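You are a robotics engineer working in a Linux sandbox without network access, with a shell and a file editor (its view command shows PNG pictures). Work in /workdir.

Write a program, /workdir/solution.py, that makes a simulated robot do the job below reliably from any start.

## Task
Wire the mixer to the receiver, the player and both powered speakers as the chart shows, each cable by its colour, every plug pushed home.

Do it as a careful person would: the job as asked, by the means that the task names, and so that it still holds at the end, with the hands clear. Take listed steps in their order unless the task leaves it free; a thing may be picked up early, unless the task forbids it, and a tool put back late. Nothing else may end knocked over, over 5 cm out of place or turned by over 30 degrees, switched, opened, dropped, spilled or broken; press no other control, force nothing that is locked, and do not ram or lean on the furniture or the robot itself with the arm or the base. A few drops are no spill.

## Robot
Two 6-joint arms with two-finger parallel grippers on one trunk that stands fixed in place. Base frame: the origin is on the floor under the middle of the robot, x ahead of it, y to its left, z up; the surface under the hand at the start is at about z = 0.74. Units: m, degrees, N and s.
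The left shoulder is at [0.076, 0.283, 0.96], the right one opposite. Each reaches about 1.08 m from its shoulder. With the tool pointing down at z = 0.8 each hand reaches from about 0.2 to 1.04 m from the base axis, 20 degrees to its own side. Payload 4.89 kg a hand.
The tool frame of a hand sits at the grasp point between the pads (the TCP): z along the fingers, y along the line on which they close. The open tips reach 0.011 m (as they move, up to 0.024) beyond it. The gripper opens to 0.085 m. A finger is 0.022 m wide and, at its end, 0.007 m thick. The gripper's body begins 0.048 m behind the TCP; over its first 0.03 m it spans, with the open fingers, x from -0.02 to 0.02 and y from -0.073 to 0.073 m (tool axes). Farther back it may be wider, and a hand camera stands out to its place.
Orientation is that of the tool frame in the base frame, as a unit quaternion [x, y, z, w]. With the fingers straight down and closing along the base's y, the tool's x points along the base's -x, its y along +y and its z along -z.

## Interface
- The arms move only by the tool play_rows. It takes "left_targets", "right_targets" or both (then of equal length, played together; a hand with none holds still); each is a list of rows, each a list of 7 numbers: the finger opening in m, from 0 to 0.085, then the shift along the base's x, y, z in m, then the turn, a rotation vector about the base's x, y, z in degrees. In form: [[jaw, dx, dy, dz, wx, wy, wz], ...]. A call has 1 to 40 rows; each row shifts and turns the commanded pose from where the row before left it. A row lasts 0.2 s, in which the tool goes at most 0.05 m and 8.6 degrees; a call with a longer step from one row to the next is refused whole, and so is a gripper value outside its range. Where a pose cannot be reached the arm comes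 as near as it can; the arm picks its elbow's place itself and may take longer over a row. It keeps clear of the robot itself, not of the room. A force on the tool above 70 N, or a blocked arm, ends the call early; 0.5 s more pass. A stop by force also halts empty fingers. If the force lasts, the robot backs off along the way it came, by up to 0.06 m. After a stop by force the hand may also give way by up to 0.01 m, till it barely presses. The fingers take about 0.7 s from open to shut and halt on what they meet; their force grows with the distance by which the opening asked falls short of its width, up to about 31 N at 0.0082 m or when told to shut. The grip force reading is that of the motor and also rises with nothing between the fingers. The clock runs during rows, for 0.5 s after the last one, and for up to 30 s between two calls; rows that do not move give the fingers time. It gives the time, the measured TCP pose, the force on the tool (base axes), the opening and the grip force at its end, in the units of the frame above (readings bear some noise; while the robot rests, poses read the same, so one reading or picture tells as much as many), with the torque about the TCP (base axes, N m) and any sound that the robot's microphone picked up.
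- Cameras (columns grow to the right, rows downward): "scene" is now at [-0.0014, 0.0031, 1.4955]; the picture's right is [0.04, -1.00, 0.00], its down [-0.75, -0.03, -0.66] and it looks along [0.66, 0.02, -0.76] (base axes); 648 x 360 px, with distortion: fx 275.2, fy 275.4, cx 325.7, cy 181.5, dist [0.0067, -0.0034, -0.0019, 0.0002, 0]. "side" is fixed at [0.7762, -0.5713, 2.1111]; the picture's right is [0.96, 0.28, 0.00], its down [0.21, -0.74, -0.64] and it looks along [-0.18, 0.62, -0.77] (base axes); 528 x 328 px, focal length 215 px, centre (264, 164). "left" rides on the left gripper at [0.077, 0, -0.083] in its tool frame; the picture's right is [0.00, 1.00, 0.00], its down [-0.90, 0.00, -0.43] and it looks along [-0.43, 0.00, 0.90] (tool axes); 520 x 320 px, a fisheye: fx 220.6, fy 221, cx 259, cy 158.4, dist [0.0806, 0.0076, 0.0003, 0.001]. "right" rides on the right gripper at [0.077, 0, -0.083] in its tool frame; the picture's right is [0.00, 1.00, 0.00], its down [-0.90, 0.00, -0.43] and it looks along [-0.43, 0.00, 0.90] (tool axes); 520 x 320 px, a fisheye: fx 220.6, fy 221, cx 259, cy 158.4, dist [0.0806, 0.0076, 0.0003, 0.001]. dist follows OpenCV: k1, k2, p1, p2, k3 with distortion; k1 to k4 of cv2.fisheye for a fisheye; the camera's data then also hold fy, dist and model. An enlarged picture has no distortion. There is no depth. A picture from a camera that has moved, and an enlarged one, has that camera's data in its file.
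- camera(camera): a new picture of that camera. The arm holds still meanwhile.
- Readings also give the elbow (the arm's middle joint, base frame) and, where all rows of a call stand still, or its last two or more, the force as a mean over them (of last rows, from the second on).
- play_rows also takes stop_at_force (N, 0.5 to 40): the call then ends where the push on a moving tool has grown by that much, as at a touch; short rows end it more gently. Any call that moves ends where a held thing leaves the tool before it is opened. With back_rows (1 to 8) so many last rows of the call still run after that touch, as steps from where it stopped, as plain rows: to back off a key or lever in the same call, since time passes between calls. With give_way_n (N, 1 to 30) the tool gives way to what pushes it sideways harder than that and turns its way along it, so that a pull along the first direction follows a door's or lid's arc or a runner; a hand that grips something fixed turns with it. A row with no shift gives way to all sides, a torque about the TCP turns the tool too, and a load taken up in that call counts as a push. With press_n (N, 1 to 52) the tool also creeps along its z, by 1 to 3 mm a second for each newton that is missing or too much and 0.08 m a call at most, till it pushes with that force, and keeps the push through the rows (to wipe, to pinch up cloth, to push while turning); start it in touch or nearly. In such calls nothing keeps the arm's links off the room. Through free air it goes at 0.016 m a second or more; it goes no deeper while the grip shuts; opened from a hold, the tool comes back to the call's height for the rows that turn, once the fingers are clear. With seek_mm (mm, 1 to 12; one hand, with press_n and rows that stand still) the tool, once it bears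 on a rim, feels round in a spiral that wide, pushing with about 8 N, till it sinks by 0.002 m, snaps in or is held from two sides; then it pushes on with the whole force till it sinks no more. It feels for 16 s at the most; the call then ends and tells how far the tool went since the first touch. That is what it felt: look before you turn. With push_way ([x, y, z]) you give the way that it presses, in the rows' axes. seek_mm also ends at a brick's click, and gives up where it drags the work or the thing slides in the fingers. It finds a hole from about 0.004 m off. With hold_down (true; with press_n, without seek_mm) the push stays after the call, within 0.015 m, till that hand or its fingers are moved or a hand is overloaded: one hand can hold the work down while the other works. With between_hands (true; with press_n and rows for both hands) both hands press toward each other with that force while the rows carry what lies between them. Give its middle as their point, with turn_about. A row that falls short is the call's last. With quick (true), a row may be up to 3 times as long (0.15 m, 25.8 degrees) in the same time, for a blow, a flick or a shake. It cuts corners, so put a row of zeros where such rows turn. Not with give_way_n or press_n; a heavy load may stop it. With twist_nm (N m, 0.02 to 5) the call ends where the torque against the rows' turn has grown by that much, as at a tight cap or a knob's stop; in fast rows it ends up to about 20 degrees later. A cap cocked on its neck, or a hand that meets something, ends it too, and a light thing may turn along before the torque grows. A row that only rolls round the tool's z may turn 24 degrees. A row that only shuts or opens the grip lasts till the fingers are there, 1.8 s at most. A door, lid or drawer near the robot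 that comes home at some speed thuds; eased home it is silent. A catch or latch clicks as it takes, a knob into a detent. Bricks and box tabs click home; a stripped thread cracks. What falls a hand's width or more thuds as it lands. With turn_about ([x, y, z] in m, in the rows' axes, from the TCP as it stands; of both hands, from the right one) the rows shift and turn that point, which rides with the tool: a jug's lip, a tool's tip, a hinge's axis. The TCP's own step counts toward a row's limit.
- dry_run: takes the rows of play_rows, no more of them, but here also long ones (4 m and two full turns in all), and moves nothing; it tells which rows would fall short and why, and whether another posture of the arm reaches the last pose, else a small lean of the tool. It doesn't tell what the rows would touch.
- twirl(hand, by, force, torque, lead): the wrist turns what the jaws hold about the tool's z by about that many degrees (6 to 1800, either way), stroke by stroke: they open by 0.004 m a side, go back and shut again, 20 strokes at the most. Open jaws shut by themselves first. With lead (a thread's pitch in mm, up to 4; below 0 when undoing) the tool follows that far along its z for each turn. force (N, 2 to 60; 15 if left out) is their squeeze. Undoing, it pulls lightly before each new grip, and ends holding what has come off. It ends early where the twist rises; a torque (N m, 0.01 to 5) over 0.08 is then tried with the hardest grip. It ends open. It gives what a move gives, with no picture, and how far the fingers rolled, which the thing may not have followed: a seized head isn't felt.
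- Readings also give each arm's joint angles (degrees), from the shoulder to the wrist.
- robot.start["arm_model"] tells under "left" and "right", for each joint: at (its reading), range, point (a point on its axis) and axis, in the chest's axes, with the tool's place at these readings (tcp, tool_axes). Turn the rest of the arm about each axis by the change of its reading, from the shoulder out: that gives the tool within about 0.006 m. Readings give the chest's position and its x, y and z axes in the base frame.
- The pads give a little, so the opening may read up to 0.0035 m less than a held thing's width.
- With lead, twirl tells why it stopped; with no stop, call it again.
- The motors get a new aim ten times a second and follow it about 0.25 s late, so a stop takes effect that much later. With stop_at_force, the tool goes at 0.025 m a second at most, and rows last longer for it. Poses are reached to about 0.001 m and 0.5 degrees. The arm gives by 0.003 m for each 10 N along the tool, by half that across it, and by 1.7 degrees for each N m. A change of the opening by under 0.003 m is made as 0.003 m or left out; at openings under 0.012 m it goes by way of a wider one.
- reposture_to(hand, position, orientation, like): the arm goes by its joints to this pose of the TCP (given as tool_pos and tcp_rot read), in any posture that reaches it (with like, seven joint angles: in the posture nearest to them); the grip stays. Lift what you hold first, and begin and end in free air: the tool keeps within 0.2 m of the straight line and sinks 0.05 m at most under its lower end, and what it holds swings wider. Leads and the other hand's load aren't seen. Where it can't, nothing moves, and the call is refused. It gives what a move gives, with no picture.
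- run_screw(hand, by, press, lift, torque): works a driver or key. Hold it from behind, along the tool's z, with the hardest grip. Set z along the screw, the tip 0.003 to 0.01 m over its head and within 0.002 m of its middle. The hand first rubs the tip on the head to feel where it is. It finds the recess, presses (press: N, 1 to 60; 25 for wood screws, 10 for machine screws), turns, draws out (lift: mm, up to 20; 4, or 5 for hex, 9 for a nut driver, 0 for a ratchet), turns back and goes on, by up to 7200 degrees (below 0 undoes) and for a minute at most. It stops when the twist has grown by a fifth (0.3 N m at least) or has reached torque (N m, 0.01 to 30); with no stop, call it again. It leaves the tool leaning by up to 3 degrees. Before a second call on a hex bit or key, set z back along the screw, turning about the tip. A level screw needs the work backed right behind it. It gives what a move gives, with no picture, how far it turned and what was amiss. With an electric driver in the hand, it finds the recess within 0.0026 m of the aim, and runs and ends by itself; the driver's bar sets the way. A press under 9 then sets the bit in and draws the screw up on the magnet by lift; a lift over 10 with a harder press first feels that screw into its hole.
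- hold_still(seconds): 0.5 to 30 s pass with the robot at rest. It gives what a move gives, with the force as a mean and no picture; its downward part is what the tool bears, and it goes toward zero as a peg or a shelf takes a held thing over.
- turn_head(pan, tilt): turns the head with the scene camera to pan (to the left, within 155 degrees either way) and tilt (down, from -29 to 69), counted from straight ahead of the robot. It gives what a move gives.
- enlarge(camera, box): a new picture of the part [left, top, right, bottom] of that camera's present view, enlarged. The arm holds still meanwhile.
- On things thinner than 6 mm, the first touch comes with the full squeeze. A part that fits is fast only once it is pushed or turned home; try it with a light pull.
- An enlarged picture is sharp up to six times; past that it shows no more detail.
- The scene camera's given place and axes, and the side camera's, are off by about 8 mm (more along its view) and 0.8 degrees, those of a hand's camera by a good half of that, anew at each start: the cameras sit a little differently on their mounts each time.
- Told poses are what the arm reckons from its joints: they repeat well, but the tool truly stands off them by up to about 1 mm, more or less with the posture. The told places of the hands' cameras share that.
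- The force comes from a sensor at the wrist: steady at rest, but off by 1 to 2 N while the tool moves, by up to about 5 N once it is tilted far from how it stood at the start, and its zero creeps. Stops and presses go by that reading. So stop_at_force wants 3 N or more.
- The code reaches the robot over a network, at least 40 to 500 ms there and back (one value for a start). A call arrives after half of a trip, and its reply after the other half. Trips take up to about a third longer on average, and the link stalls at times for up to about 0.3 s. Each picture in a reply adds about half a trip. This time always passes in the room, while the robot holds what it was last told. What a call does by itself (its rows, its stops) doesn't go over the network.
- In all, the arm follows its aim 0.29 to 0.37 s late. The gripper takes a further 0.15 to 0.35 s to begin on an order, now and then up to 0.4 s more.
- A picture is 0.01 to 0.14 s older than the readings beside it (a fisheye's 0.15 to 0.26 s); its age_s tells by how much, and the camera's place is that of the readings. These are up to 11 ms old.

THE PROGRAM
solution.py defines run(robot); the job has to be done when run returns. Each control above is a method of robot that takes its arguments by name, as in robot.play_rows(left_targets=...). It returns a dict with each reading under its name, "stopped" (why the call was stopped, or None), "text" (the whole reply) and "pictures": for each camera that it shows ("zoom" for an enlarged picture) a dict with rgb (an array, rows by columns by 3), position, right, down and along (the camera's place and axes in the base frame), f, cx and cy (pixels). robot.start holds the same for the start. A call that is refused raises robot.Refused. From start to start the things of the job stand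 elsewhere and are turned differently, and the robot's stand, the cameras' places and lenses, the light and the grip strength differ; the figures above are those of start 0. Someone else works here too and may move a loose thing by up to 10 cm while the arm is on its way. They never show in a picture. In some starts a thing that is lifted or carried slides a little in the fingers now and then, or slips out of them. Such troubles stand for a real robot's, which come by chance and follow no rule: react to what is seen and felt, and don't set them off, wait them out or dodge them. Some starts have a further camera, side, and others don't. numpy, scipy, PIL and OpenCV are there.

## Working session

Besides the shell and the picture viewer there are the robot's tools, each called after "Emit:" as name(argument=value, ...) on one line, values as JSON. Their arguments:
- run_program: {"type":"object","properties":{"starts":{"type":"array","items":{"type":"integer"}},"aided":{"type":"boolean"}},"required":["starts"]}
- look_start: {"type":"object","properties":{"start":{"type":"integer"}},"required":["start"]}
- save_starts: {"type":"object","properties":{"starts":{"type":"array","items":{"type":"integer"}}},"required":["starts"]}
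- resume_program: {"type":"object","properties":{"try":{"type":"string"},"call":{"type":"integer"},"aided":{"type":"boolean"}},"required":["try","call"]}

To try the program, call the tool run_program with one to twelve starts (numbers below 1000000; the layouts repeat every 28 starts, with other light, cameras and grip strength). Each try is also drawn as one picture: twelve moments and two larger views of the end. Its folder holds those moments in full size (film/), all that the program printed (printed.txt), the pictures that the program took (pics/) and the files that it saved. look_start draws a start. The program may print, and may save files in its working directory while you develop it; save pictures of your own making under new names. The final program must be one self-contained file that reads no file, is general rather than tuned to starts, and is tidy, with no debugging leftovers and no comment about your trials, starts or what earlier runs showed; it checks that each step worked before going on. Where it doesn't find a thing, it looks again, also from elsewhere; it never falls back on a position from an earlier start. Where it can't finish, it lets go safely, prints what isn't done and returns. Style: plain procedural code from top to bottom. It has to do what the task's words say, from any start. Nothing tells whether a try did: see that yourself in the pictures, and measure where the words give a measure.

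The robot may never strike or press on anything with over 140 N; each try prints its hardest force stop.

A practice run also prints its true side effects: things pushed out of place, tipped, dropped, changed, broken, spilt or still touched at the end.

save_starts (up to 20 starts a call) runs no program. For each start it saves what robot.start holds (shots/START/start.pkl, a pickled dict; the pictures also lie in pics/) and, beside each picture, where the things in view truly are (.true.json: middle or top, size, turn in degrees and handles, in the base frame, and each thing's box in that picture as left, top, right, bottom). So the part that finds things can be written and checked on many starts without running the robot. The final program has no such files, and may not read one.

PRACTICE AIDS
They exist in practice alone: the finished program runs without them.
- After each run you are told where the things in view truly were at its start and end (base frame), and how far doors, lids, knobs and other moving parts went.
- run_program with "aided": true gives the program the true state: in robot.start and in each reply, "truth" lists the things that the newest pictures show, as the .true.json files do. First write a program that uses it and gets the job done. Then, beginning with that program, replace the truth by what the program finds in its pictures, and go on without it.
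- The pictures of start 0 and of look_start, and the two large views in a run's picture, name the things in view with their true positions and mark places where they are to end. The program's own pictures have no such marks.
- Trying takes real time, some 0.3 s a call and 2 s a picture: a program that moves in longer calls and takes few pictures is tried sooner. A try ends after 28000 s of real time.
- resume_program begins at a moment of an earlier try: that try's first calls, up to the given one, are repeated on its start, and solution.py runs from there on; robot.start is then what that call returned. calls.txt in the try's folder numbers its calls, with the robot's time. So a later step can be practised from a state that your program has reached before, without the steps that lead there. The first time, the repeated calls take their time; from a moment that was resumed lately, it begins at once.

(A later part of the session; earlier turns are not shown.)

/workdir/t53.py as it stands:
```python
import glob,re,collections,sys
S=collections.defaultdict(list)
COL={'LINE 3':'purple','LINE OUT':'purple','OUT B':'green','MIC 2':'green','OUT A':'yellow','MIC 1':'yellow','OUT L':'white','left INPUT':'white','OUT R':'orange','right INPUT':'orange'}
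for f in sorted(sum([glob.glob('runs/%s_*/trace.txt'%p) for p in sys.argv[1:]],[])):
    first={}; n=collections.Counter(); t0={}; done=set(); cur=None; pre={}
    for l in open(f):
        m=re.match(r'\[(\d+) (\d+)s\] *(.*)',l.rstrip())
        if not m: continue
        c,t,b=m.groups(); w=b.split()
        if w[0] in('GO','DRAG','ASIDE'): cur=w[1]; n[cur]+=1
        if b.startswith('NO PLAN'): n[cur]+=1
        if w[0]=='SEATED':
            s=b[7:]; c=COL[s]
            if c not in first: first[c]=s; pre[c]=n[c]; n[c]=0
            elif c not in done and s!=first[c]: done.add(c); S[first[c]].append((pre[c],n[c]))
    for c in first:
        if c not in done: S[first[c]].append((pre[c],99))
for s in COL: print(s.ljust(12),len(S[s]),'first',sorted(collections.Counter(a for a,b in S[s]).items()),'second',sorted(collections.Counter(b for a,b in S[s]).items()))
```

Emit:
run_program(starts=[84,85,86,87,88,89,90,91,92,93,94,95])

```text
start 84: the program ran to its end; ended at 3502 s after 959 calls; force stops 0; side effects: none; picture: runs/019_start84/film.png
truly, at the start (base frame, m): white cable middle [0.714, -0.254, 0.743]; white female plug middle [0.66, -0.1, 0.749], turned -175.0 degrees; white male plug middle [0.701, -0.092, 0.749], turned 19.0 degrees; orange cable middle [0.743, -0.336, 0.744]; orange female plug middle [0.7, -0.208, 0.749], turned -169.0 degrees; orange male plug middle [0.737, -0.191, 0.749], turned 148.0 degrees; yellow cable middle [0.653, 0.36, 0.743]; yellow female plug middle [0.617, 0.237, 0.749], turned 25.0 degrees; yellow male plug middle [0.658, 0.231, 0.749], turned 137.0 degrees; green cable middle [0.76, 0.305, 0.743]; green female plug middle [0.74, 0.198, 0.749], turned -9.0 degrees; green male plug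 middle [0.777, 0.177, 0.749], turned 9.0 degrees; purple cable middle [0.559, 0.379, 0.743]; purple jack plug middle [0.518, 0.248, 0.747], turned 9.0 degrees; purple jack plug middle [0.559, 0.241, 0.747], turned 156.0 degrees; demo mixer right output middle [0.577, -0.07, 0.78], slid to -0.0 (shut 0.0, open 0.0)
truly, at the end (base frame, m): white cable middle [0.624, 0.134, 0.847]; white female plug middle [0.577, -0.03, 0.8], turned -146.0 degrees; white male plug middle [0.765, 0.353, 0.845], turned 94.0 degrees; orange cable middle [0.635, -0.146, 0.805]; orange female plug middle [0.578, -0.069, 0.801], turned 84.0 degrees; orange male plug middle [0.766, -0.295, 0.845], turned -89.0 degrees; yellow cable middle [0.61, 0.036, 0.837]; yellow female plug middle [0.711, 0.077, 0.799], turned -91.0 degrees; yellow male plug middle [0.578, 0.129, 0.801], turned 97.0 degrees; green cable middle [0.584, 0.03, 0.836]; green female plug middle [0.711, 0.027, 0.798], turned 91.0 degrees; green male plug middle [0.577, 0.09, 0.8], turned -178.0 degrees; purple cable middle [0.562, -0.034, 0.845]; purple jack plug middle [0.577, 0.05, 0.791], turned -178.0 degrees; purple jack plug middle [0.72, -0.053, 0.852], turned 90.0 degrees
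truly, parts that move: demo mixer right output slides from 0 (shut) to 0 (open) mm: -0 at the start, -0 to -0 on the way, -0 at the end; demo mixer channel one socket slides from 0 (shut) to 0 (open) mm: -0 at the start, -0 to -0 on the way, -0 at the end; right demo speaker input slides from 0 (shut) to 0 (open) mm: 0 at the start, 0 to 0 on the way, 0 at the end; right demo speaker link output slides from 0 (shut) to 0 (open) mm: 0 at the start, 0 to 0 on the way, 0 at the end; demo mixer left output slides from 0 (shut) to 0 (open) mm: -0 at the start, -0 to -0 on the way, -0 at the end; demo mixer channel two socket slides from 0 (shut) to 0 (open) mm: -0 at the start, -0 to -0 on the way, -0 at the end; receiver output a slides from 0 (shut) to 0 (open) mm: 0 at the start, 0 to 0 on the way, -0 at the end; left demo speaker link output slides from 0 (shut) to 0 (open) mm: 0 at the start, 0 to 0 on the way, 0 at the end
All ten plugs are home.
REAL {'play_rows': (644, 6439), 'enlarge': (315, 668)} 7993 cpu 711

start 85: the program ran to its end; ended at 2176 s after 574 calls; force stops 0; side effects: none; picture: runs/019_start85/film.png
truly, at the start (base frame, m): white cable middle [0.522, -0.34, 0.743]; white female plug middle [0.531, -0.177, 0.749], turned 162.0 degrees; white male plug middle [0.572, -0.185, 0.749], turned 0.0 degrees; orange cable middle [0.643, -0.216, 0.743]; orange female plug middle [0.714, -0.092, 0.749], turned 139.0 degrees; orange male plug middle [0.747, -0.117, 0.749], turned -28.0 degrees; yellow cable middle [0.645, 0.355, 0.743]; yellow female plug middle [0.662, 0.227, 0.749], turned 51.0 degrees; yellow male plug middle [0.702, 0.239, 0.749], turned 154.0 degrees; green cable middle [0.807, 0.28, 0.743]; green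 female plug middle [0.772, 0.168, 0.749], turned -8.0 degrees; green male plug middle [0.81, 0.149, 0.749], turned -7.0 degrees; purple cable middle [0.49, 0.367, 0.743]; purple jack plug middle [0.513, 0.232, 0.747], turned 41.0 degrees; purple jack plug middle [0.552, 0.245, 0.747], turned -177.0 degrees; demo mixer right output middle [0.627, -0.07, 0.78], slid to -0.0 (shut 0.0, open 0.0)
truly, at the end (base frame, m): white cable middle [0.724, 0.182, 0.836]; white female plug middle [0.627, -0.029, 0.8], turned 41.0 degrees; white male plug middle [0.815, 0.355, 0.845], turned -61.0 degrees; orange cable middle [0.674, -0.2, 0.839]; orange female plug middle [0.628, -0.07, 0.8], turned -85.0 degrees; orange male plug middle [0.816, -0.296, 0.844], turned -87.0 degrees; yellow cable middle [0.644, 0.067, 0.836]; yellow female plug middle [0.761, 0.077, 0.798], turned -98.0 degrees; yellow male plug middle [0.627, 0.131, 0.801], turned 9.0 degrees; green cable middle [0.639, 0.014, 0.818]; green female plug middle [0.761, 0.027, 0.798], turned 93.0 degrees; green male plug middle [0.628, 0.089, 0.8], turned 66.0 degrees; purple cable middle [0.616, -0.037, 0.818]; purple jack plug middle [0.77, -0.053, 0.852], turned -91.0 degrees; purple jack plug middle [0.627, 0.05, 0.791], turned 180.0 degrees
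truly, parts that move: demo mixer right output slides from 0 (shut) to 0 (open) mm: -0 at the start, -0 to -0 on the way, -0 at the end; demo mixer channel one socket slides from 0 (shut) to 0 (open) mm: -0 at the start, -0 to -0 on the way, -0 at the end; right demo speaker input slides from 0 (shut) to 0 (open) mm: 0 at the start, 0 to 0 on the way, 0 at the end; right demo speaker link output slides from 0 (shut) to 0 (open) mm: 0 at the start, 0 to 0 on the way, 0 at the end; demo mixer left output slides from 0 (shut) to 0 (open) mm: -0 at the start, -0 to -0 on the way, 0 at the end; demo mixer channel two socket slides from 0 (shut) to 0 (open) mm: -0 at the start, -0 to -0 on the way, -0 at the end; left demo speaker link output slides from 0 (shut) to 0 (open) mm: 0 at the start, 0 to 0 on the way, 0 at the end; left demo speaker input slides from 0 (shut) to 0 (open) mm: 0 at the start, 0 to 0 on the way, -0 at the end
All ten plugs are home.
REAL {'play_rows': (398, 4497), 'enlarge': (176, 420)} 5397 cpu 366

start 86: the program ran to its end; ended at 1875 s after 481 calls; force stops 0; side effects: none; picture: runs/019_start86/film.png
truly, at the start (base frame, m): white cable middle [0.361, -0.406, 0.737]; white female plug middle [0.414, -0.251, 0.749], turned -30.0 degrees; white male plug middle [0.451, -0.272, 0.749], turned -26.0 degrees; orange cable middle [0.704, -0.404, 0.743]; orange female plug middle [0.67, -0.271, 0.749], turned -168.0 degrees; orange male plug middle [0.71, -0.258, 0.749], turned 155.0 degrees; yellow cable middle [0.506, 0.228, 0.751]; yellow female plug middle [0.548, 0.116, 0.749], turned -145.0 degrees; yellow male plug middle [0.571, 0.115, 0.749], turned -145.0 degrees; green cable middle [0.63, 0.17, 0.743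]; green female plug middle [0.632, 0.041, 0.749], turned 54.0 degrees; green male plug middle [0.673, 0.049, 0.749], turned 157.0 degrees; purple cable middle [0.481, 0.253, 0.746]; purple jack plug middle [0.411, 0.141, 0.749], turned 171.0 degrees; purple jack plug middle [0.452, 0.121, 0.747], turned 171.0 degrees; right demo speaker input middle [0.736, -0.395, 0.845], slid to 0.0 (shut 0.0, open 0.0)
truly, at the end (base frame, m): white cable middle [0.593, 0.065, 0.831]; white female plug middle [0.528, -0.13, 0.8], turned 44.0 degrees; white male plug middle [0.716, 0.255, 0.845], turned -90.0 degrees; orange cable middle [0.552, -0.309, 0.812]; orange female plug middle [0.528, -0.17, 0.8], turned -6.0 degrees; orange male plug middle [0.716, -0.395, 0.844], turned -81.0 degrees; yellow cable middle [0.588, -0.025, 0.81]; yellow female plug middle [0.661, -0.023, 0.798], turned -90.0 degrees; yellow male plug middle [0.527, 0.031, 0.8], turned -17.0 degrees; green cable middle [0.559, 0.024, 0.814]; green female plug middle [0.661, -0.071, 0.8], turned 77.0 degrees; green male plug middle [0.527, -0.01, 0.8], turned -139.0 degrees; purple cable middle [0.578, -0.091, 0.808]; purple jack plug middle [0.527, -0.05, 0.791], turned 11.0 degrees; purple jack plug middle [0.67, -0.152, 0.852], turned 90.0 degrees; right demo speaker link output middle [0.737, -0.455, 0.845], slid to 0.0 (shut 0.0, open 0.0)
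truly, parts that move: right demo speaker input slides from 0 (shut) to 0 (open) mm: 0 at the start, 0 to 0 on the way, -0 at the end; demo mixer right output slides from 0 (shut) to 0 (open) mm: -0 at the start, -0 to -0 on the way, -0 at the end; right demo speaker link output slides from 0 (shut) to 0 (open) mm: 0 at the start, 0 to 0 on the way, 0 at the end; demo mixer left output slides from 0 (shut) to 0 (open) mm: -0 at the start, -0 to -0 on the way, -0 at the end; demo mixer channel two socket slides from 0 (shut) to 0 (open) mm: -0 at the start, -0 to -0 on the way, -0 at the end; left demo speaker link output slides from 0 (shut) to 0 (open) mm: 0 at the start, 0 to 0 on the way, 0 at the end; left demo speaker input slides from 0 (shut) to 0 (open) mm: 0 at the start, 0 to 0 on the way, -0 at the end; receiver output b slides from 0 (shut) to 0 (open) mm: 0 at the start, 0 to 0 on the way, 0 at the end
All ten plugs are home.
REAL {'play_rows': (338, 3573), 'enlarge': (143, 374)} 4375 cpu 295

start 87: the program ran to its end; ended at 2055 s after 475 calls; force stops 0; side effects: none; picture: runs/019_start87/film.png
truly, at the start (base frame, m): white cable middle [0.549, -0.316, 0.743]; white female plug middle [0.502, -0.16, 0.749], turned -178.0 degrees; white male plug middle [0.542, -0.153, 0.749], turned 16.0 degrees; orange cable middle [0.69, -0.347, 0.743]; orange female plug middle [0.643, -0.212, 0.749], turned -173.0 degrees; orange male plug middle [0.684, -0.204, 0.749], turned 22.0 degrees; yellow cable middle [0.636, 0.341, 0.743]; yellow female plug middle [0.611, 0.215, 0.749], turned 30.0 degrees; yellow male plug middle [0.653, 0.214, 0.749], turned 143.0 degrees; green cable middle [0.753, 0.279, 0.743]; green female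 plug middle [0.709, 0.168, 0.749], turned -9.0 degrees; green male plug middle [0.746, 0.148, 0.749], turned 0.0 degrees; purple cable middle [0.531, 0.389, 0.743]; purple jack plug middle [0.487, 0.259, 0.747], turned 8.0 degrees; purple jack plug middle [0.528, 0.251, 0.747], turned 155.0 degrees; left demo speaker input middle [0.786, 0.355, 0.845], slid to 0.0 (shut 0.0, open 0.0)
truly, at the end (base frame, m): white cable middle [0.647, 0.166, 0.826]; white female plug middle [0.577, -0.029, 0.8], turned -27.0 degrees; white male plug middle [0.766, 0.353, 0.845], turned 95.0 degrees; orange cable middle [0.673, -0.166, 0.854]; orange female plug middle [0.578, -0.069, 0.8], turned 117.0 degrees; orange male plug middle [0.766, -0.295, 0.845], turned 85.0 degrees; yellow cable middle [0.608, 0.05, 0.833]; yellow female plug middle [0.711, 0.077, 0.798], turned -94.0 degrees; yellow male plug middle [0.578, 0.13, 0.8], turned 178.0 degrees; green cable middle [0.6, -0.003, 0.827]; green female plug middle [0.711, 0.026, 0.798], turned 94.0 degrees; green male plug middle [0.578, 0.09, 0.8], turned -44.0 degrees; purple cable middle [0.584, -0.043, 0.829]; purple jack plug middle [0.577, 0.05, 0.791], turned 178.0 degrees; purple jack plug middle [0.72, -0.053, 0.852], turned 90.0 degrees
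truly, parts that move: left demo speaker input slides from 0 (shut) to 0 (open) mm: 0 at the start, 0 to 0 on the way, 0 at the end; right demo speaker input slides from 0 (shut) to 0 (open) mm: 0 at the start, 0 to 0 on the way, -0 at the end; demo mixer channel one socket slides from 0 (shut) to 0 (open) mm: -0 at the start, -0 to -0 on the way, -0 at the end; right demo speaker link output slides from 0 (shut) to 0 (open) mm: 0 at the start, 0 to 0 on the way, -0 at the end; demo mixer left output slides from 0 (shut) to 0 (open) mm: -0 at the start, -0 to -0 on the way, -0 at the end; demo mixer channel two socket slides from 0 (shut) to 0 (open) mm: -0 at the start, -0 to -0 on the way, -0 at the end; left demo speaker link output slides from 0 (shut) to 0 (open) mm: 0 at the start, 0 to 0 on the way, 0 at the end; receiver output b slides from 0 (shut) to 0 (open) mm: 0 at the start, 0 to 0 on the way, 0 at the end
All ten plugs are home.
REAL {'play_rows': (324, 3599), 'enlarge': (151, 423)} 4669 cpu 411

start 88: the program ran to its end; ended at 1902 s after 495 calls; force stops 0; side effects: none; picture: runs/019_start88/film.png
truly, at the start (base frame, m): white cable middle [0.674, -0.211, 0.745]; white female plug middle [0.637, -0.053, 0.749], turned -3.0 degrees; white male plug middle [0.683, -0.048, 0.75], turned -1.0 degrees; orange cable middle [0.715, -0.064, 0.743]; orange female plug middle [0.765, 0.07, 0.749], turned 145.0 degrees; orange male plug middle [0.801, 0.05, 0.749], turned -21.0 degrees; yellow cable middle [0.766, 0.448, 0.743]; yellow female plug middle [0.711, 0.331, 0.749], turned 17.0 degrees; yellow male plug middle [0.752, 0.32, 0.749], turned 129.0 degrees; green cable middle [0.832, 0.399, 0.743]; green female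 plug middle [0.815, 0.272, 0.749], turned 47.0 degrees; green male plug middle [0.857, 0.273, 0.749], turned 151.0 degrees; purple cable middle [0.545, 0.475, 0.743]; purple jack plug middle [0.596, 0.347, 0.747], turned 153.0 degrees; purple jack plug middle [0.632, 0.368, 0.747], turned -159.0 degrees; left demo speaker input middle [0.886, 0.455, 0.845], slid to 0.0 (shut 0.0, open 0.0)
truly, at the end (base frame, m): white cable middle [0.767, 0.302, 0.851]; white female plug middle [0.678, 0.072, 0.801], turned 89.0 degrees; white male plug middle [0.866, 0.455, 0.844], turned 69.0 degrees; orange cable middle [0.7, -0.116, 0.819]; orange female plug middle [0.677, 0.03, 0.8], turned 4.0 degrees; orange male plug middle [0.866, -0.195, 0.846], turned -96.0 degrees; yellow cable middle [0.67, 0.163, 0.828]; yellow female plug middle [0.811, 0.177, 0.799], turned -92.0 degrees; yellow male plug middle [0.677, 0.23, 0.8], turned 162.0 degrees; green cable middle [0.677, 0.165, 0.82]; green female plug middle [0.811, 0.127, 0.799], turned 90.0 degrees; green male plug middle [0.678, 0.19, 0.8], turned -27.0 degrees; purple cable middle [0.698, 0.047, 0.819]; purple jack plug middle [0.82, 0.047, 0.852], turned -90.0 degrees; purple jack plug middle [0.677, 0.15, 0.791], turned 178.0 degrees
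truly, parts that move: left demo speaker input slides from 0 (shut) to 0 (open) mm: 0 at the start, 0 to 0 on the way, 0 at the end; demo mixer right output slides from 0 (shut) to 0 (open) mm: -0 at the start, -0 to -0 on the way, -0 at the end; demo mixer channel two socket slides from 0 (shut) to 0 (open) mm: -0 at the start, -0 to -0 on the way, -0 at the end; right demo speaker input slides from 0 (shut) to 0 (open) mm: 0 at the start, 0 to 0 on the way, -0 at the end; right demo speaker link output slides from 0 (shut) to 0 (open) mm: 0 at the start, 0 to 0 on the way, 0 at the end; demo mixer left output slides from 0 (shut) to 0 (open) mm: -0 at the start, -0 to -0 on the way, -0 at the end; demo mixer channel one socket slides from 0 (shut) to 0 (open) mm: -0 at the start, -0 to -0 on the way, -0 at the end; left demo speaker link output slides from 0 (shut) to 0 (open) mm: 0 at the start, 0 to 0 on the way, -0 at the end
All ten plugs are home.
REAL {'play_rows': (349, 3545), 'enlarge': (146, 374)} 4328 cpu 283

start 89: the program ran to its end; ended at 1693 s after 461 calls; force stops 0; side effects: none; picture: runs/019_start89/film.png
truly, at the start (base frame, m): white cable middle [0.612, -0.315, 0.743]; white female plug middle [0.533, -0.172, 0.749], turned -166.0 degrees; white male plug middle [0.571, -0.157, 0.749], turned 28.0 degrees; orange cable middle [0.742, -0.284, 0.743]; orange female plug middle [0.691, -0.155, 0.749], turned -163.0 degrees; orange male plug middle [0.728, -0.139, 0.749], turned 113.0 degrees; yellow cable middle [0.622, 0.428, 0.743]; yellow female plug middle [0.596, 0.303, 0.749], turned 30.0 degrees; yellow male plug middle [0.638, 0.301, 0.749], turned 142.0 degrees; green cable middle [0.744, 0.323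, 0.743]; green female plug middle [0.701, 0.203, 0.749], turned 5.0 degrees; green male plug middle [0.742, 0.194, 0.749], turned 132.0 degrees; purple cable middle [0.502, 0.443, 0.743]; purple jack plug middle [0.478, 0.307, 0.747], turned 17.0 degrees; purple jack plug middle [0.52, 0.306, 0.747], turned 164.0 degrees; left demo speaker input middle [0.786, 0.405, 0.845], slid to 0.0 (shut 0.0, open 0.0)
truly, at the end (base frame, m): white cable middle [0.657, 0.22, 0.817]; white female plug middle [0.578, 0.02, 0.8], turned 69.0 degrees; white male plug middle [0.766, 0.404, 0.845], turned 85.0 degrees; orange cable middle [0.613, -0.151, 0.808]; orange female plug middle [0.577, -0.02, 0.8], turned 68.0 degrees; orange male plug middle [0.766, -0.246, 0.844], turned 85.0 degrees; yellow cable middle [0.58, 0.204, 0.818]; yellow female plug middle [0.711, 0.126, 0.798], turned -88.0 degrees; yellow male plug middle [0.577, 0.18, 0.8], turned 180.0 degrees; green cable middle [0.574, 0.096, 0.827]; green female plug middle [0.711, 0.077, 0.798], turned 90.0 degrees; green male plug middle [0.577, 0.14, 0.8], turned -51.0 degrees; purple cable middle [0.57, 0.033, 0.852]; purple jack plug middle [0.577, 0.1, 0.791], turned -178.0 degrees; purple jack plug middle [0.72, -0.003, 0.852], turned 90.0 degrees
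truly, parts that move: left demo speaker input slides from 0 (shut) to 0 (open) mm: 0 at the start, 0 to 0 on the way, -0 at the end; right demo speaker input slides from 0 (shut) to 0 (open) mm: 0 at the start, 0 to 0 on the way, -0 at the end; demo mixer channel one socket slides from 0 (shut) to 0 (open) mm: -0 at the start, -0 to -0 on the way, -0 at the end; right demo speaker link output slides from 0 (shut) to 0 (open) mm: 0 at the start, 0 to 0 on the way, 0 at the end; demo mixer left output slides from 0 (shut) to 0 (open) mm: -0 at the start, -0 to -0 on the way, -0 at the end; demo mixer channel two socket slides from 0 (shut) to 0 (open) mm: -0 at the start, -0 to -0 on the way, -0 at the end; left demo speaker link output slides from 0 (shut) to 0 (open) mm: 0 at the start, 0 to 0 on the way, 0 at the end; receiver output b slides from 0 (shut) to 0 (open) mm: 0 at the start, 0 to 0 on the way, 0 at the end
All ten plugs are home.
REAL {'play_rows': (321, 3027), 'enlarge': (140, 360)} 3789 cpu 269

start 90: the program ran to its end; ended at 2366 s after 580 calls; force stops 0; side effects: none; picture: runs/019_start90/film.png
truly, at the start (base frame, m): white cable middle [0.795, -0.278, 0.743]; white female plug middle [0.822, -0.142, 0.749], turned -177.0 degrees; white male plug middle [0.861, -0.13, 0.749], turned 130.0 degrees; orange cable middle [0.896, -0.358, 0.743]; orange female plug middle [0.851, -0.226, 0.749], turned -167.0 degrees; orange male plug middle [0.89, -0.212, 0.749], turned 126.0 degrees; yellow cable middle [0.729, 0.308, 0.746]; yellow female plug middle [0.756, 0.183, 0.749], turned 17.0 degrees; yellow male plug middle [0.797, 0.198, 0.749], turned 24.0 degrees; green cable middle [0.854, 0.254, 0.743]; green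 female plug middle [0.873, 0.127, 0.749], turned 61.0 degrees; green male plug middle [0.913, 0.14, 0.749], turned 165.0 degrees; purple cable middle [0.696, 0.323, 0.744]; purple jack plug middle [0.67, 0.189, 0.747], turned 177.0 degrees; purple jack plug middle [0.703, 0.187, 0.747], turned 176.0 degrees; demo mixer right output middle [0.727, -0.12, 0.78], slid to -0.0 (shut 0.0, open 0.0)
truly, at the end (base frame, m): white cable middle [0.831, 0.135, 0.842]; white female plug middle [0.728, -0.078, 0.8], turned -19.0 degrees; white male plug middle [0.916, 0.305, 0.844], turned 87.0 degrees; orange cable middle [0.752, -0.262, 0.813]; orange female plug middle [0.728, -0.121, 0.8], turned -2.0 degrees; orange male plug middle [0.916, -0.346, 0.845], turned -88.0 degrees; yellow cable middle [0.802, -0.005, 0.811]; yellow female plug middle [0.861, 0.028, 0.8], turned 76.0 degrees; yellow male plug middle [0.729, 0.08, 0.8], turned 112.0 degrees; green cable middle [0.801, -0.016, 0.79]; green female plug middle [0.861, -0.024, 0.799], turned 89.0 degrees; green male plug middle [0.727, 0.04, 0.8], turned 18.0 degrees; purple cable middle [0.815, -0.034, 0.802]; purple jack plug middle [0.87, -0.103, 0.852], turned -90.0 degrees; purple jack plug middle [0.727, 0.0, 0.791], turned 170.0 degrees
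truly, parts that move: demo mixer right output slides from 0 (shut) to 0 (open) mm: -0 at the start, -0 to -0 on the way, -0 at the end; right demo speaker input slides from 0 (shut) to 0 (open) mm: 0 at the start, 0 to 0 on the way, -0 at the end; right demo speaker link output slides from 0 (shut) to 0 (open) mm: 0 at the start, 0 to 0 on the way, 0 at the end; demo mixer left output slides from 0 (shut) to 0 (open) mm: -0 at the start, -0 to -0 on the way, -0 at the end; demo mixer channel two socket slides from 0 (shut) to 0 (open) mm: -0 at the start, -0 to -0 on the way, -0 at the end; left demo speaker link output slides from 0 (shut) to 0 (open) mm: 0 at the start, 0 to 0 on the way, 0 at the end; left demo speaker input slides from 0 (shut) to 0 (open) mm: 0 at the start, 0 to 0 on the way, -0 at the end; receiver output b slides from 0 (shut) to 0 (open) mm: 0 at the start, 0 to 0 on the way, 0 at the end
All ten plugs are home.
REAL {'play_rows': (410, 4029), 'enlarge': (170, 432)} 5118 cpu 484

start 91: the program ran to its end; ended at 2999 s after 780 calls; force stops 0; side effects: none; picture: runs/019_start91/film.png
truly, at the start (base frame, m): white cable middle [0.591, -0.301, 0.743]; white female plug middle [0.567, -0.14, 0.749], turned 174.0 degrees; white male plug middle [0.608, -0.139, 0.749], turned 8.0 degrees; orange cable middle [0.787, -0.256, 0.743]; orange female plug middle [0.792, -0.113, 0.749], turned 166.0 degrees; orange male plug middle [0.832, -0.12, 0.749], turned 1.0 degrees; yellow cable middle [0.681, 0.418, 0.743]; yellow female plug middle [0.653, 0.293, 0.749], turned 29.0 degrees; yellow male plug middle [0.695, 0.291, 0.749], turned 142.0 degrees; green cable middle [0.796, 0.35, 0.743]; green female plug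 middle [0.792, 0.226, 0.749], turned 15.0 degrees; green male plug middle [0.835, 0.225, 0.749], turned 23.0 degrees; purple cable middle [0.513, 0.425, 0.743]; purple jack plug middle [0.522, 0.288, 0.747], turned 31.0 degrees; purple jack plug middle [0.563, 0.297, 0.747], turned 178.0 degrees; demo mixer right output middle [0.627, -0.02, 0.78], slid to -0.0 (shut 0.0, open 0.0)
truly, at the end (base frame, m): white cable middle [0.644, 0.232, 0.837]; white female plug middle [0.626, 0.022, 0.801], turned -35.0 degrees; white male plug middle [0.815, 0.404, 0.846], turned 95.0 degrees; orange cable middle [0.663, -0.147, 0.806]; orange female plug middle [0.627, -0.02, 0.8], turned 68.0 degrees; orange male plug middle [0.816, -0.245, 0.844], turned 88.0 degrees; yellow cable middle [0.721, 0.119, 0.84]; yellow female plug middle [0.761, 0.127, 0.799], turned -93.0 degrees; yellow male plug middle [0.629, 0.18, 0.8], turned -175.0 degrees; green cable middle [0.66, 0.168, 0.817]; green female plug middle [0.761, 0.078, 0.798], turned -91.0 degrees; green male plug middle [0.628, 0.14, 0.8], turned -85.0 degrees; purple cable middle [0.618, 0.013, 0.87]; purple jack plug middle [0.627, 0.1, 0.791], turned -175.0 degrees; purple jack plug middle [0.77, -0.003, 0.852], turned 90.0 degrees
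truly, parts that move: demo mixer right output slides from 0 (shut) to 0 (open) mm: -0 at the start, -0 to -0 on the way, -0 at the end; demo mixer channel one socket slides from 0 (shut) to 0 (open) mm: -0 at the start, -0 to -0 on the way, -0 at the end; right demo speaker input slides from 0 (shut) to 0 (open) mm: 0 at the start, 0 to 0 on the way, -0 at the end; right demo speaker link output slides from 0 (shut) to 0 (open) mm: 0 at the start, 0 to 0 on the way, 0 at the end; demo mixer left output slides from 0 (shut) to 0 (open) mm: -0 at the start, -0 to -0 on the way, -0 at the end; demo mixer channel two socket slides from 0 (shut) to 0 (open) mm: -0 at the start, -0 to -0 on the way, -0 at the end; receiver output a slides from 0 (shut) to 0 (open) mm: 0 at the start, 0 to 0 on the way, 0 at the end; left demo speaker link output slides from 0 (shut) to 0 (open) mm: 0 at the start, 0 to 0 on the way, 0 at the end
All ten plugs are home.
REAL {'play_rows': (534, 5701), 'enlarge': (246, 524)} 6937 cpu 574

start 92: the program ran to its end; ended at 2034 s after 502 calls; force stops 0; side effects: none; picture: runs/019_start92/film.png
truly, at the start (base frame, m): white cable middle [0.511, -0.424, 0.743]; white female plug middle [0.439, -0.277, 0.749], turned -168.0 degrees; white male plug middle [0.478, -0.264, 0.749], turned 26.0 degrees; orange cable middle [0.641, -0.48, 0.743]; orange female plug middle [0.591, -0.346, 0.749], turned -171.0 degrees; orange male plug middle [0.632, -0.338, 0.749], turned 24.0 degrees; yellow cable middle [0.608, 0.281, 0.758]; yellow female plug middle [0.578, 0.156, 0.751], turned 177.0 degrees; yellow male plug middle [0.607, 0.157, 0.75], turned 179.0 degrees; green cable middle [0.617, 0.163, 0.745];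 green female plug middle [0.622, 0.04, 0.749], turned -163.0 degrees; green male plug middle [0.67, 0.041, 0.749], turned 18.0 degrees; purple cable middle [0.598, 0.264, 0.748]; purple jack plug middle [0.481, 0.179, 0.747], turned 130.0 degrees; purple jack plug middle [0.52, 0.164, 0.747], turned 144.0 degrees; right demo speaker input middle [0.736, -0.395, 0.845], slid to 0.0 (shut 0.0, open 0.0)
truly, at the end (base frame, m): white cable middle [0.613, 0.074, 0.824]; white female plug middle [0.528, -0.129, 0.8], turned 2.0 degrees; white male plug middle [0.716, 0.256, 0.844], turned 87.0 degrees; orange cable middle [0.55, -0.317, 0.817]; orange female plug middle [0.528, -0.17, 0.8], turned -1.0 degrees; orange male plug middle [0.716, -0.395, 0.845], turned -89.0 degrees; yellow cable middle [0.52, 0.007, 0.829]; yellow female plug middle [0.661, -0.023, 0.799], turned -90.0 degrees; yellow male plug middle [0.527, 0.031, 0.8], turned -76.0 degrees; green cable middle [0.531, 0.004, 0.821]; green female plug middle [0.661, -0.073, 0.798], turned -92.0 degrees; green male plug middle [0.527, -0.01, 0.8], turned 129.0 degrees; purple cable middle [0.539, -0.061, 0.834]; purple jack plug middle [0.67, -0.152, 0.852], turned -90.0 degrees; purple jack plug middle [0.527, -0.05, 0.791], turned 165.0 degrees; right demo speaker link output middle [0.737, -0.455, 0.845], slid to 0.0 (shut 0.0, open 0.0)
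truly, parts that move: right demo speaker input slides from 0 (shut) to 0 (open) mm: 0 at the start, 0 to 0 on the way, -0 at the end; demo mixer right output slides from 0 (shut) to 0 (open) mm: -0 at the start, -0 to -0 on the way, -0 at the end; right demo speaker link output slides from 0 (shut) to 0 (open) mm: 0 at the start, 0 to 0 on the way, 0 at the end; demo mixer left output slides from 0 (shut) to 0 (open) mm: -0 at the start, -0 to -0 on the way, -0 at the end; demo mixer channel two socket slides from 0 (shut) to 0 (open) mm: -0 at the start, -0 to -0 on the way, -0 at the end; left demo speaker link output slides from 0 (shut) to 0 (open) mm: 0 at the start, 0 to 0 on the way, 0 at the end; left demo speaker input slides from 0 (shut) to 0 (open) mm: 0 at the start, 0 to 0 on the way, 0 at the end; receiver output b slides from 0 (shut) to 0 (open) mm: 0 at the start, 0 to 0 on the way, 0 at the end
All ten plugs are home.
REAL {'play_rows': (360, 4197), 'enlarge': (142, 365)} 5080 cpu 329

start 93: the program ran to its end; ended at 1854 s after 467 calls; force stops 0; side effects: none; picture: runs/019_start93/film.png
truly, at the start (base frame, m): white cable middle [0.594, -0.421, 0.743]; white female plug middle [0.533, -0.269, 0.749], turned -172.0 degrees; white male plug middle [0.573, -0.259, 0.749], turned 22.0 degrees; orange cable middle [0.738, -0.333, 0.743]; orange female plug middle [0.687, -0.201, 0.749], turned -166.0 degrees; orange male plug middle [0.725, -0.189, 0.749], turned 32.0 degrees; yellow cable middle [0.587, 0.336, 0.743]; yellow female plug middle [0.623, 0.21, 0.749], turned 32.0 degrees; yellow male plug middle [0.67, 0.238, 0.749], turned 94.0 degrees; green cable middle [0.674, 0.247, 0.745]; green female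 plug middle [0.691, 0.121, 0.749], turned 20.0 degrees; green male plug middle [0.731, 0.13, 0.749], turned 18.0 degrees; purple cable middle [0.483, 0.314, 0.743]; purple jack plug middle [0.454, 0.18, 0.747], turned 15.0 degrees; purple jack plug middle [0.496, 0.177, 0.747], turned 162.0 degrees; left demo speaker input middle [0.786, 0.305, 0.845], slid to 0.0 (shut 0.0, open 0.0)
truly, at the end (base frame, m): white cable middle [0.654, 0.11, 0.846]; white female plug middle [0.578, -0.079, 0.8], turned 70.0 degrees; white male plug middle [0.766, 0.304, 0.845], turned -87.0 degrees; orange cable middle [0.612, -0.254, 0.807]; orange female plug middle [0.578, -0.12, 0.8], turned 47.0 degrees; orange male plug middle [0.766, -0.345, 0.844], turned -86.0 degrees; yellow cable middle [0.579, -0.004, 0.836]; yellow female plug middle [0.711, 0.026, 0.799], turned -91.0 degrees; yellow male plug middle [0.578, 0.082, 0.8], turned -30.0 degrees; green cable middle [0.564, 0.011, 0.814]; green female plug middle [0.711, -0.023, 0.798], turned 90.0 degrees; green male plug middle [0.578, 0.04, 0.8], turned 119.0 degrees; purple cable middle [0.566, -0.085, 0.836]; purple jack plug middle [0.577, 0.0, 0.791], turned -180.0 degrees; purple jack plug middle [0.72, -0.103, 0.852], turned 90.0 degrees
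truly, parts that move: left demo speaker input slides from 0 (shut) to 0 (open) mm: 0 at the start, 0 to 0 on the way, 0 at the end; demo mixer right output slides from 0 (shut) to 0 (open) mm: -0 at the start, -0 to -0 on the way, -0 at the end; right demo speaker input slides from 0 (shut) to 0 (open) mm: 0 at the start, 0 to 0 on the way, -0 at the end; right demo speaker link output slides from 0 (shut) to 0 (open) mm: 0 at the start, 0 to 0 on the way, 0 at the end; demo mixer left output slides from 0 (shut) to 0 (open) mm: -0 at the start, -0 to -0 on the way, -0 at the end; demo mixer channel two socket slides from 0 (shut) to 0 (open) mm: -0 at the start, -0 to -0 on the way, -0 at the end; left demo speaker link output slides from 0 (shut) to 0 (open) mm: 0 at the start, 0 to 0 on the way, 0 at the end; receiver output b slides from 0 (shut) to 0 (open) mm: 0 at the start, 0 to 0 on the way, 0 at the end
All ten plugs are home.
REAL {'play_rows': (330, 3773), 'enlarge': (137, 374)} 4598 cpu 298

start 94: the program ran to its end; ended at 1560 s after 395 calls; force stops 0; side effects: none; picture: runs/019_start94/film.png
truly, at the start (base frame, m): white cable middle [0.483, -0.327, 0.742]; white female plug middle [0.546, -0.176, 0.749], turned -29.0 degrees; white male plug middle [0.582, -0.198, 0.749], turned -29.0 degrees; orange cable middle [0.798, -0.293, 0.743]; orange female plug middle [0.756, -0.16, 0.749], turned -167.0 degrees; orange male plug middle [0.795, -0.147, 0.749], turned 94.0 degrees; yellow cable middle [0.694, 0.368, 0.743]; yellow female plug middle [0.671, 0.242, 0.749], turned 35.0 degrees; yellow male plug middle [0.712, 0.241, 0.749], turned 145.0 degrees; green cable middle [0.741, 0.291, 0.743]; green female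 plug middle [0.739, 0.159, 0.749], turned -168.0 degrees; green male plug middle [0.775, 0.18, 0.749], turned -168.0 degrees; purple cable middle [0.509, 0.357, 0.743]; purple jack plug middle [0.517, 0.22, 0.747], turned 30.0 degrees; purple jack plug middle [0.558, 0.229, 0.747], turned 177.0 degrees; left demo speaker input middle [0.836, 0.355, 0.845], slid to 0.0 (shut 0.0, open 0.0)
truly, at the end (base frame, m): white cable middle [0.722, 0.207, 0.852]; white female plug middle [0.628, -0.028, 0.801], turned 34.0 degrees; white male plug middle [0.816, 0.355, 0.845], turned 91.0 degrees; orange cable middle [0.665, -0.2, 0.809]; orange female plug middle [0.628, -0.07, 0.8], turned 63.0 degrees; orange male plug middle [0.816, -0.295, 0.846], turned -94.0 degrees; yellow cable middle [0.638, 0.043, 0.836]; yellow female plug middle [0.761, 0.077, 0.799], turned -94.0 degrees; yellow male plug middle [0.628, 0.13, 0.801], turned -180.0 degrees; green cable middle [0.622, 0.008, 0.811]; green female plug middle [0.76, 0.026, 0.798], turned 90.0 degrees; green male plug middle [0.627, 0.09, 0.8], turned 176.0 degrees; purple cable middle [0.618, -0.038, 0.831]; purple jack plug middle [0.627, 0.05, 0.791], turned 178.0 degrees; purple jack plug middle [0.77, -0.053, 0.852], turned 90.0 degrees
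truly, parts that move: left demo speaker input slides from 0 (shut) to 0 (open) mm: 0 at the start, 0 to 0 on the way, 0 at the end; right demo speaker input slides from 0 (shut) to 0 (open) mm: 0 at the start, 0 to 0 on the way, -0 at the end; demo mixer channel one socket slides from 0 (shut) to 0 (open) mm: -0 at the start, -0 to -0 on the way, -0 at the end; right demo speaker link output slides from 0 (shut) to 0 (open) mm: 0 at the start, 0 to 0 on the way, 0 at the end; demo mixer channel two socket slides from 0 (shut) to 0 (open) mm: -0 at the start, -0 to -0 on the way, -0 at the end; demo mixer right output slides from 0 (shut) to 0 (open) mm: -0 at the start, -0 to -0 on the way, -0 at the end; receiver output a slides from 0 (shut) to 0 (open) mm: 0 at the start, 0 to 0 on the way, 0 at the end; left demo speaker link output slides from 0 (shut) to 0 (open) mm: 0 at the start, 0 to 0 on the way, 0 at the end
All ten plugs are home.
REAL {'play_rows': (269, 2855), 'enlarge': (126, 334)} 3526 cpu 219

start 95: the program ran to its end; ended at 1836 s after 450 calls; force stops 0; side effects: none; picture: runs/019_start95/film.png
truly, at the start (base frame, m): white cable middle [0.706, -0.351, 0.743]; white female plug middle [0.677, -0.19, 0.749], turned 176.0 degrees; white male plug middle [0.718, -0.188, 0.749], turned 10.0 degrees; orange cable middle [0.811, -0.316, 0.743]; orange female plug middle [0.765, -0.18, 0.749], turned -174.0 degrees; orange male plug middle [0.806, -0.173, 0.749], turned 21.0 degrees; yellow cable middle [0.805, 0.257, 0.743]; yellow female plug middle [0.76, 0.137, 0.749], turned 19.0 degrees; yellow male plug middle [0.801, 0.129, 0.749], turned 135.0 degrees; green cable middle [0.848, 0.277, 0.745]; green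 female plug middle [0.862, 0.157, 0.749], turned 13.0 degrees; green male plug middle [0.903, 0.159, 0.749], turned 24.0 degrees; purple cable middle [0.663, 0.331, 0.743]; purple jack plug middle [0.562, 0.237, 0.747], turned -20.0 degrees; purple jack plug middle [0.595, 0.211, 0.747], turned 127.0 degrees; left demo speaker input middle [0.886, 0.355, 0.845], slid to 0.0 (shut 0.0, open 0.0)
truly, at the end (base frame, m): white cable middle [0.694, 0.174, 0.861]; white female plug middle [0.677, -0.029, 0.8], turned -19.0 degrees; white male plug middle [0.866, 0.355, 0.845], turned -89.0 degrees; orange cable middle [0.774, -0.169, 0.853]; orange female plug middle [0.678, -0.07, 0.8], turned 83.0 degrees; orange male plug middle [0.866, -0.295, 0.844], turned 69.0 degrees; yellow cable middle [0.656, 0.122, 0.838]; yellow female plug middle [0.81, 0.078, 0.8], turned -95.0 degrees; yellow male plug middle [0.676, 0.128, 0.801], turned -177.0 degrees; green cable middle [0.768, 0.042, 0.802]; green female plug middle [0.811, 0.026, 0.799], turned -87.0 degrees; green male plug middle [0.677, 0.09, 0.8], turned 69.0 degrees; purple cable middle [0.681, -0.037, 0.826]; purple jack plug middle [0.677, 0.05, 0.791], turned -176.0 degrees; purple jack plug middle [0.82, -0.053, 0.852], turned 90.0 degrees
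truly, parts that move: left demo speaker input slides from 0 (shut) to 0 (open) mm: 0 at the start, 0 to 0 on the way, 0 at the end; demo mixer channel one socket slides from 0 (shut) to 0 (open) mm: -0 at the start, -0 to -0 on the way, -0 at the end; right demo speaker input slides from 0 (shut) to 0 (open) mm: 0 at the start, 0 to 0 on the way, -0 at the end; right demo speaker link output slides from 0 (shut) to 0 (open) mm: 0 at the start, 0 to 0 on the way, 0 at the end; demo mixer channel two socket slides from 0 (shut) to 0 (open) mm: -0 at the start, -0 to -0 on the way, -0 at the end; receiver output a slides from 0 (shut) to 0 (open) mm: 0 at the start, 0 to 0 on the way, 0 at the end; left demo speaker link output slides from 0 (shut) to 0 (open) mm: 0 at the start, 0 to 0 on the way, 0 at the end; demo mixer left output slides from 0 (shut) to 0 (open) mm: -0 at the start, -0 to -0 on the way, -0 at the end
All ten plugs are home.
REAL {'play_rows': (320, 3907), 'enlarge': (130, 344)} 4631 cpu 257
```

```bash
cd /workdir && ls runs | tail -13 && diff -r src src_v019 && python3 t53.py 019 2>&1 | cut -c1-220; for s in 84 85 86 87 88 89 90 91 92 93 94 95; do f=runs/019_start$s/trace.txt; echo $s pop $(grep -c 'heard.*pop' $f) thud $(grep -c 'heard.*thud' $f) left $(grep -c 'thing left' $f) press $(grep -c PRESS $f) notheld $(grep -c 'not held' $f); done
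```

```text
018_start83
019_start84
019_start85
019_start86
019_start87
019_start88
019_start89
019_start90
019_start91
019_start92
019_start93
019_start94
019_start95
LINE 3       12 first [(1, 12)] second [(1, 3), (2, 8), (3, 1)]
LINE OUT     0 first [] second []
OUT B        10 first [(1, 4), (2, 4), (3, 2)] second [(1, 5), (2, 3), (4, 1), (8, 1)]
MIC 2        2 first [(1, 2)] second [(1, 1), (2, 1)]
OUT A        0 first [] second []
MIC 1        12 first [(1, 9), (2, 1), (3, 1), (4, 1)] second [(1, 3), (2, 7), (3, 2)]
OUT L        12 first [(1, 8), (3, 3), (4, 1)] second [(1, 10), (2, 1), (8, 1)]
left INPUT   0 first [] second []
OUT R        10 first [(1, 6), (2, 3), (3, 1)] second [(1, 7), (2, 2), (3, 1)]
right INPUT  2 first [(2, 2)] second [(1, 1), (3, 1)]
84 pop 1 thud 0 left 1 press 0 notheld 0
85 pop 0 thud 1 left 1 press 1 notheld 0
86 pop 0 thud 0 left 2 press 0 notheld 2
87 pop 0 thud 0 left 0 press 0 notheld 0
88 pop 0 thud 1 left 0 press 0 notheld 0
89 pop 0 thud 0 left 0 press 0 notheld 0
90 pop 0 thud 0 left 1 press 0 notheld 0
91 pop 0 thud 0 left 0 press 0 notheld 2
92 pop 0 thud 1 left 1 press 0 notheld 0
93 pop 0 thud 0 left 0 press 0 notheld 0
94 pop 0 thud 0 left 0 press 1 notheld 0
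95 pop 0 thud 0 left 0 press 0 notheld 0
```

```bash
cd /workdir && python3 tr.py 019/84 019/91 | cut -c1-330
```

```text
== 019_start84 3489s All ten plugs are home. s 
37 DRAG white R 12.7 -90 [.119 -.095 -.04] [-.2 1. .] laid [-.07 -.223 -.037] [-.77 .64 -.] True s s 
63 GO purple LINE3 L 3.3 46 [-.064 .183 -.042] [-.1 -1. .] snap s 
87 GO purple LINEOUT L 5.5 66 [-.05 .169 -.045] [-.9 .4 -.2] snap s f:f 
114 ASIDE green OUTB L 7.1 114 [.15 .146 -.04] [-.5 -.9 .] laid [-.078 .231 -.038] [-.94 -.34 -.] True s s f:f 
145 GO green OUTB L 5.8 56 [-.078 .234 -.04] [-1. -.1 .] snap s 
171 GO green MIC2 L 6.6 56 [.233 .123 -.043] [.7 .6 -.4] snap s f:f 
200 GO yellow MIC1 L 5.5 46 [.079 .175 -.04] [-.1 -1. .] aside [. 8. .] pushed 22 [3.9 1.1 4.2] rocked [2.6 1.7 -.1] h.39/.51:8° aside [. 8. .] pushed 26 [2.6 1.5 1.] rocked [.9 1.4 -1.7] h.35/.51:8° push: no room [-.004] [.003] [-.001] push: no room [-.003] [.02] [.012] laid [.043 .328 -.037] [.17 .98 .] True s f:m 
249 GO yellow MIC1 L 4.9 46 [.043 .326 -.04] [.1 1. -.1] snap s 
274 GO yellow OUTA L 6.4 66 [.015 .283 -.04] [-.4 .9 .] pushed 22 [-10. -.2 1.7] snap s f:f 
300 ASIDE white OUTL R 8.4 66 [-.042 -.171 -.04] [-.6 .8 .] laid [-.069 -.282 -.037] [-.76 .64 .] True s f:m 
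321 GO white OUTL R 6.0 56 [-.078 -.288 -.04] [-1. .2 .] chk.37 REACH@330 snap s 
345 ASIDE white leftINPUT R 26.0 66 [-.192 -.124 -.04] [-1. .1 .] s 
355 ASIDE white leftINPUT R 26.0 66 [-.192 -.123 -.04] [-1. .1 .] laid [.094 .238 -.037] [-.17 .99 .] True s 
378 GO white leftINPUT L 6.3 46 [.108 .23 -.041] [.6 .8 -.1] h.36/.4:20° push: no room [-.006] [-.006] [.001] bring failed inf True bring failed inf True bring failed inf True laid [.06 .259 -.037] [.77 .64 .] True s 
404 GO white leftINPUT L 6.0 46 [.049 .264 -.04] [.5 .9 .] touch@411 touch@413 h.38/.41:26° REACH@420 REACH@421 pushed 22 [-7.5 .5 -.8] REACH@422 rocked [-7.5 .5 -.8] REACH@423 h.35/.27/.52:7° REACH@430 LEFT-TOOL@431 pushed 26 [-12.2 3.8 3.4] laid [.202 .328 .059] [.94 .31 .16] False REACH@433 doubt left INPUT .29 5.8 review lef
494 GO white leftINPUT L 2.8 46 [.206 .32 .05] [1. . -.1] chk.29 pick: not there s f:N f:N 
506 GO orange OUTR+rightINPUT R 5.7 46 [.082 -.124 -.043] [.7 -.3 -.7] touch@510 pick: not reached s f:N f:N 
524 GO orange OUTR+rightINPUT L 9.1 56 [.19 -.207 -.038] [1. .2 .1] h.5:0° f:m h.49:0° snap s s 
565 GO orange OUTR R 4.9 56 [.087 -.115 -.044] [.5 -.3 -.8] snap doubt left INPUT .1 -.3 review left INPUT .24 -.8 doubt LINE 3 .33 .7 doubt OUT B .34 .3 doubt MIC 2 .29 .8 doubt OUT L .27 .7 s s s s 
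681 DRAG white leftINPUT R 34.6 46 [.093 .065 -.048] [.5 .8 -.4] touch@689 nr touch@691 touch@693 pop touch@695 nr laid [.094 .061 -.038] [.48 .79 -.39] True doubt left INPUT .12 .4 review left INPUT .27 -.5 doubt LINE 3 .25 .3 doubt OUT B .36 .2 doubt OUT L .17 1.6 review OUT L .22 .1 s s s s s s s f:N 
820 GO white OUTL+leftINPUT L 9.9 46 [.2 .326 .056] [.9 .4 .2] h.46:4° f:N h.46:0° f:N laid [.06 .258 -.032] [.77 .64 .01] True s s f:m 
855 GO white leftINPUT L 10.2 46 [.052 .263 -.04] [.6 .8 .] pushed 22 [-3.9 -1.7 -1.5] snap s s s 
895 DRAG white OUTL L 22.4 60 [-.015 -.065 .022] [. -1. -.1] touch@902 laid [.113 .187 -.038] [.5 -.86 -.1] True s 
916 GO white OUTL L 8.3 56 [.021 .314 -.043] [-.1 1. -.1] h.44/.26/.32:4° aside [-8. -12. .] snap
== 019_start91 2985s All ten plugs are home. s s 
48 GO purple LINE3 L 2.6 46 [-.096 .174 -.037] [.2 -1. .] snap s 
72 GO purple LINEOUT L 3.8 56 [-.052 .162 -.046] [-.9 .3 -.4] snap s f:N f:N 
101 ASIDE green OUTB+MIC2 L 7.5 -90 [.163 .118 -.04] [-. -1. .] laid [-.071 .222 -.038] [-.77 -.64 .] True s f:f 
126 GO green OUTB L 7.4 66 [-.074 .225 -.04] [-.9 -.5 .] h.32/.34/.4:24° push: no room [.009] [-.034] [-.016] bring failed inf True bring failed inf True bring failed inf True laid [-.046 .357 -.036] [.17 .99 -.] True s s f:f 
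167 GO green OUTB L 8.6 66 [-.012 .344 -.04] [-1. -.2 .] snap s 
197 DRAG green MIC2 L 19.0 -66 [.28 .168 -.035] [.9 .4 .1] laid [.158 .151 -.03] [.99 . .14] True s 
217 ASIDE green MIC2 L 9.3 -66 [.195 .133 -.036] [1. -.2 .1] chk.3 pick: not there s s s 
250 DRAG green MIC2 R 44.0 60 [.052 .152 -.066] [. .8 -.7] s s s 
277 ASIDE green MIC2 L 9.6 -66 [.195 .134 -.036] [1. -.2 .1] chk.31 pick: not there s f:f 
293 GO yellow MIC1 L 5.0 46 [.069 .187 -.04] [-. -1. .] pushed 22 [2.8 .9 4.7] snap s 
320 ASIDE yellow OUTA L 7.4 66 [-.004 .195 -.04] [-1. .1 .] laid [-.076 .25 -.038] [-.94 .34 .] True s 
340 GO yellow OUTA L 6.3 56 [-.075 .251 -.04] [-.9 .4 .] snap s f:m 
366 GO white OUTL R 7.1 46 [-.061 -.194 -.04] [. 1. -.1] h.45/.4:5° pushed 22 [2.8 -3.1 14.2] h.47/.48:5° aside [20. . .] pushed 26 [-5.5 -9. 15.8] h.46/.39:7° aside [. -20. .] snap s 
403 GO white leftINPUT L 4.9 46 [.016 -.203 -.04] [1. .2 .] push: no room [.009] [.017] [-.053] pushed 22 [.4 -1.2 -.9] snap s f:N f:N 
440 ASIDE orange OUTR+rightINPUT R 6.3 -90 [.17 -.168 -.04] [.2 1. .] laid [.114 -.216 -.038] [.5 .86 .] True s f:f 
465 GO orange OUTR R 5.6 56 [.106 -.209 -.04] [.2 1. .] pushed 22 [-1.9 -1.5 9.] snap s 
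495 ASIDE orange rightINPUT R 8.9 -66 [.234 -.186 -.032] [.9 .3 .2] chk.25 pick: not there s s s 
527 DRAG orange rightINPUT R 12.9 -90 [.225 -.191 -.047] [1. .3 .] laid [.126 -.31 -.037] [.94 -.34 .] True s 
546 GO orange rightINPUT R 3.3 46 [.134 -.317 -.04] [.9 -.4 .] snap s s s 
617 DRAG green MIC2 L 23.3 114 [.031 .197 .043] [-.2 .7 .6] pick: not held .0 s s s s 
664 DRAG green MIC2 L 19.3 60 [.012 .231 -.034] [-.3 .9 -.2] pick: not held .0 s s s s 
710 DRAG green MIC2 L 26.8 114 [-.007 .143 .031] [-.8 .2 .6] touch@713 laid [.096 .093 -.003] [-.14 -.77 .62] True s 
732 GO green MIC2 L 6.3 46 [.214 .119 -.036] [.9 -.4 .1] chk.35 snap doubt OUT L .55 2.1
```

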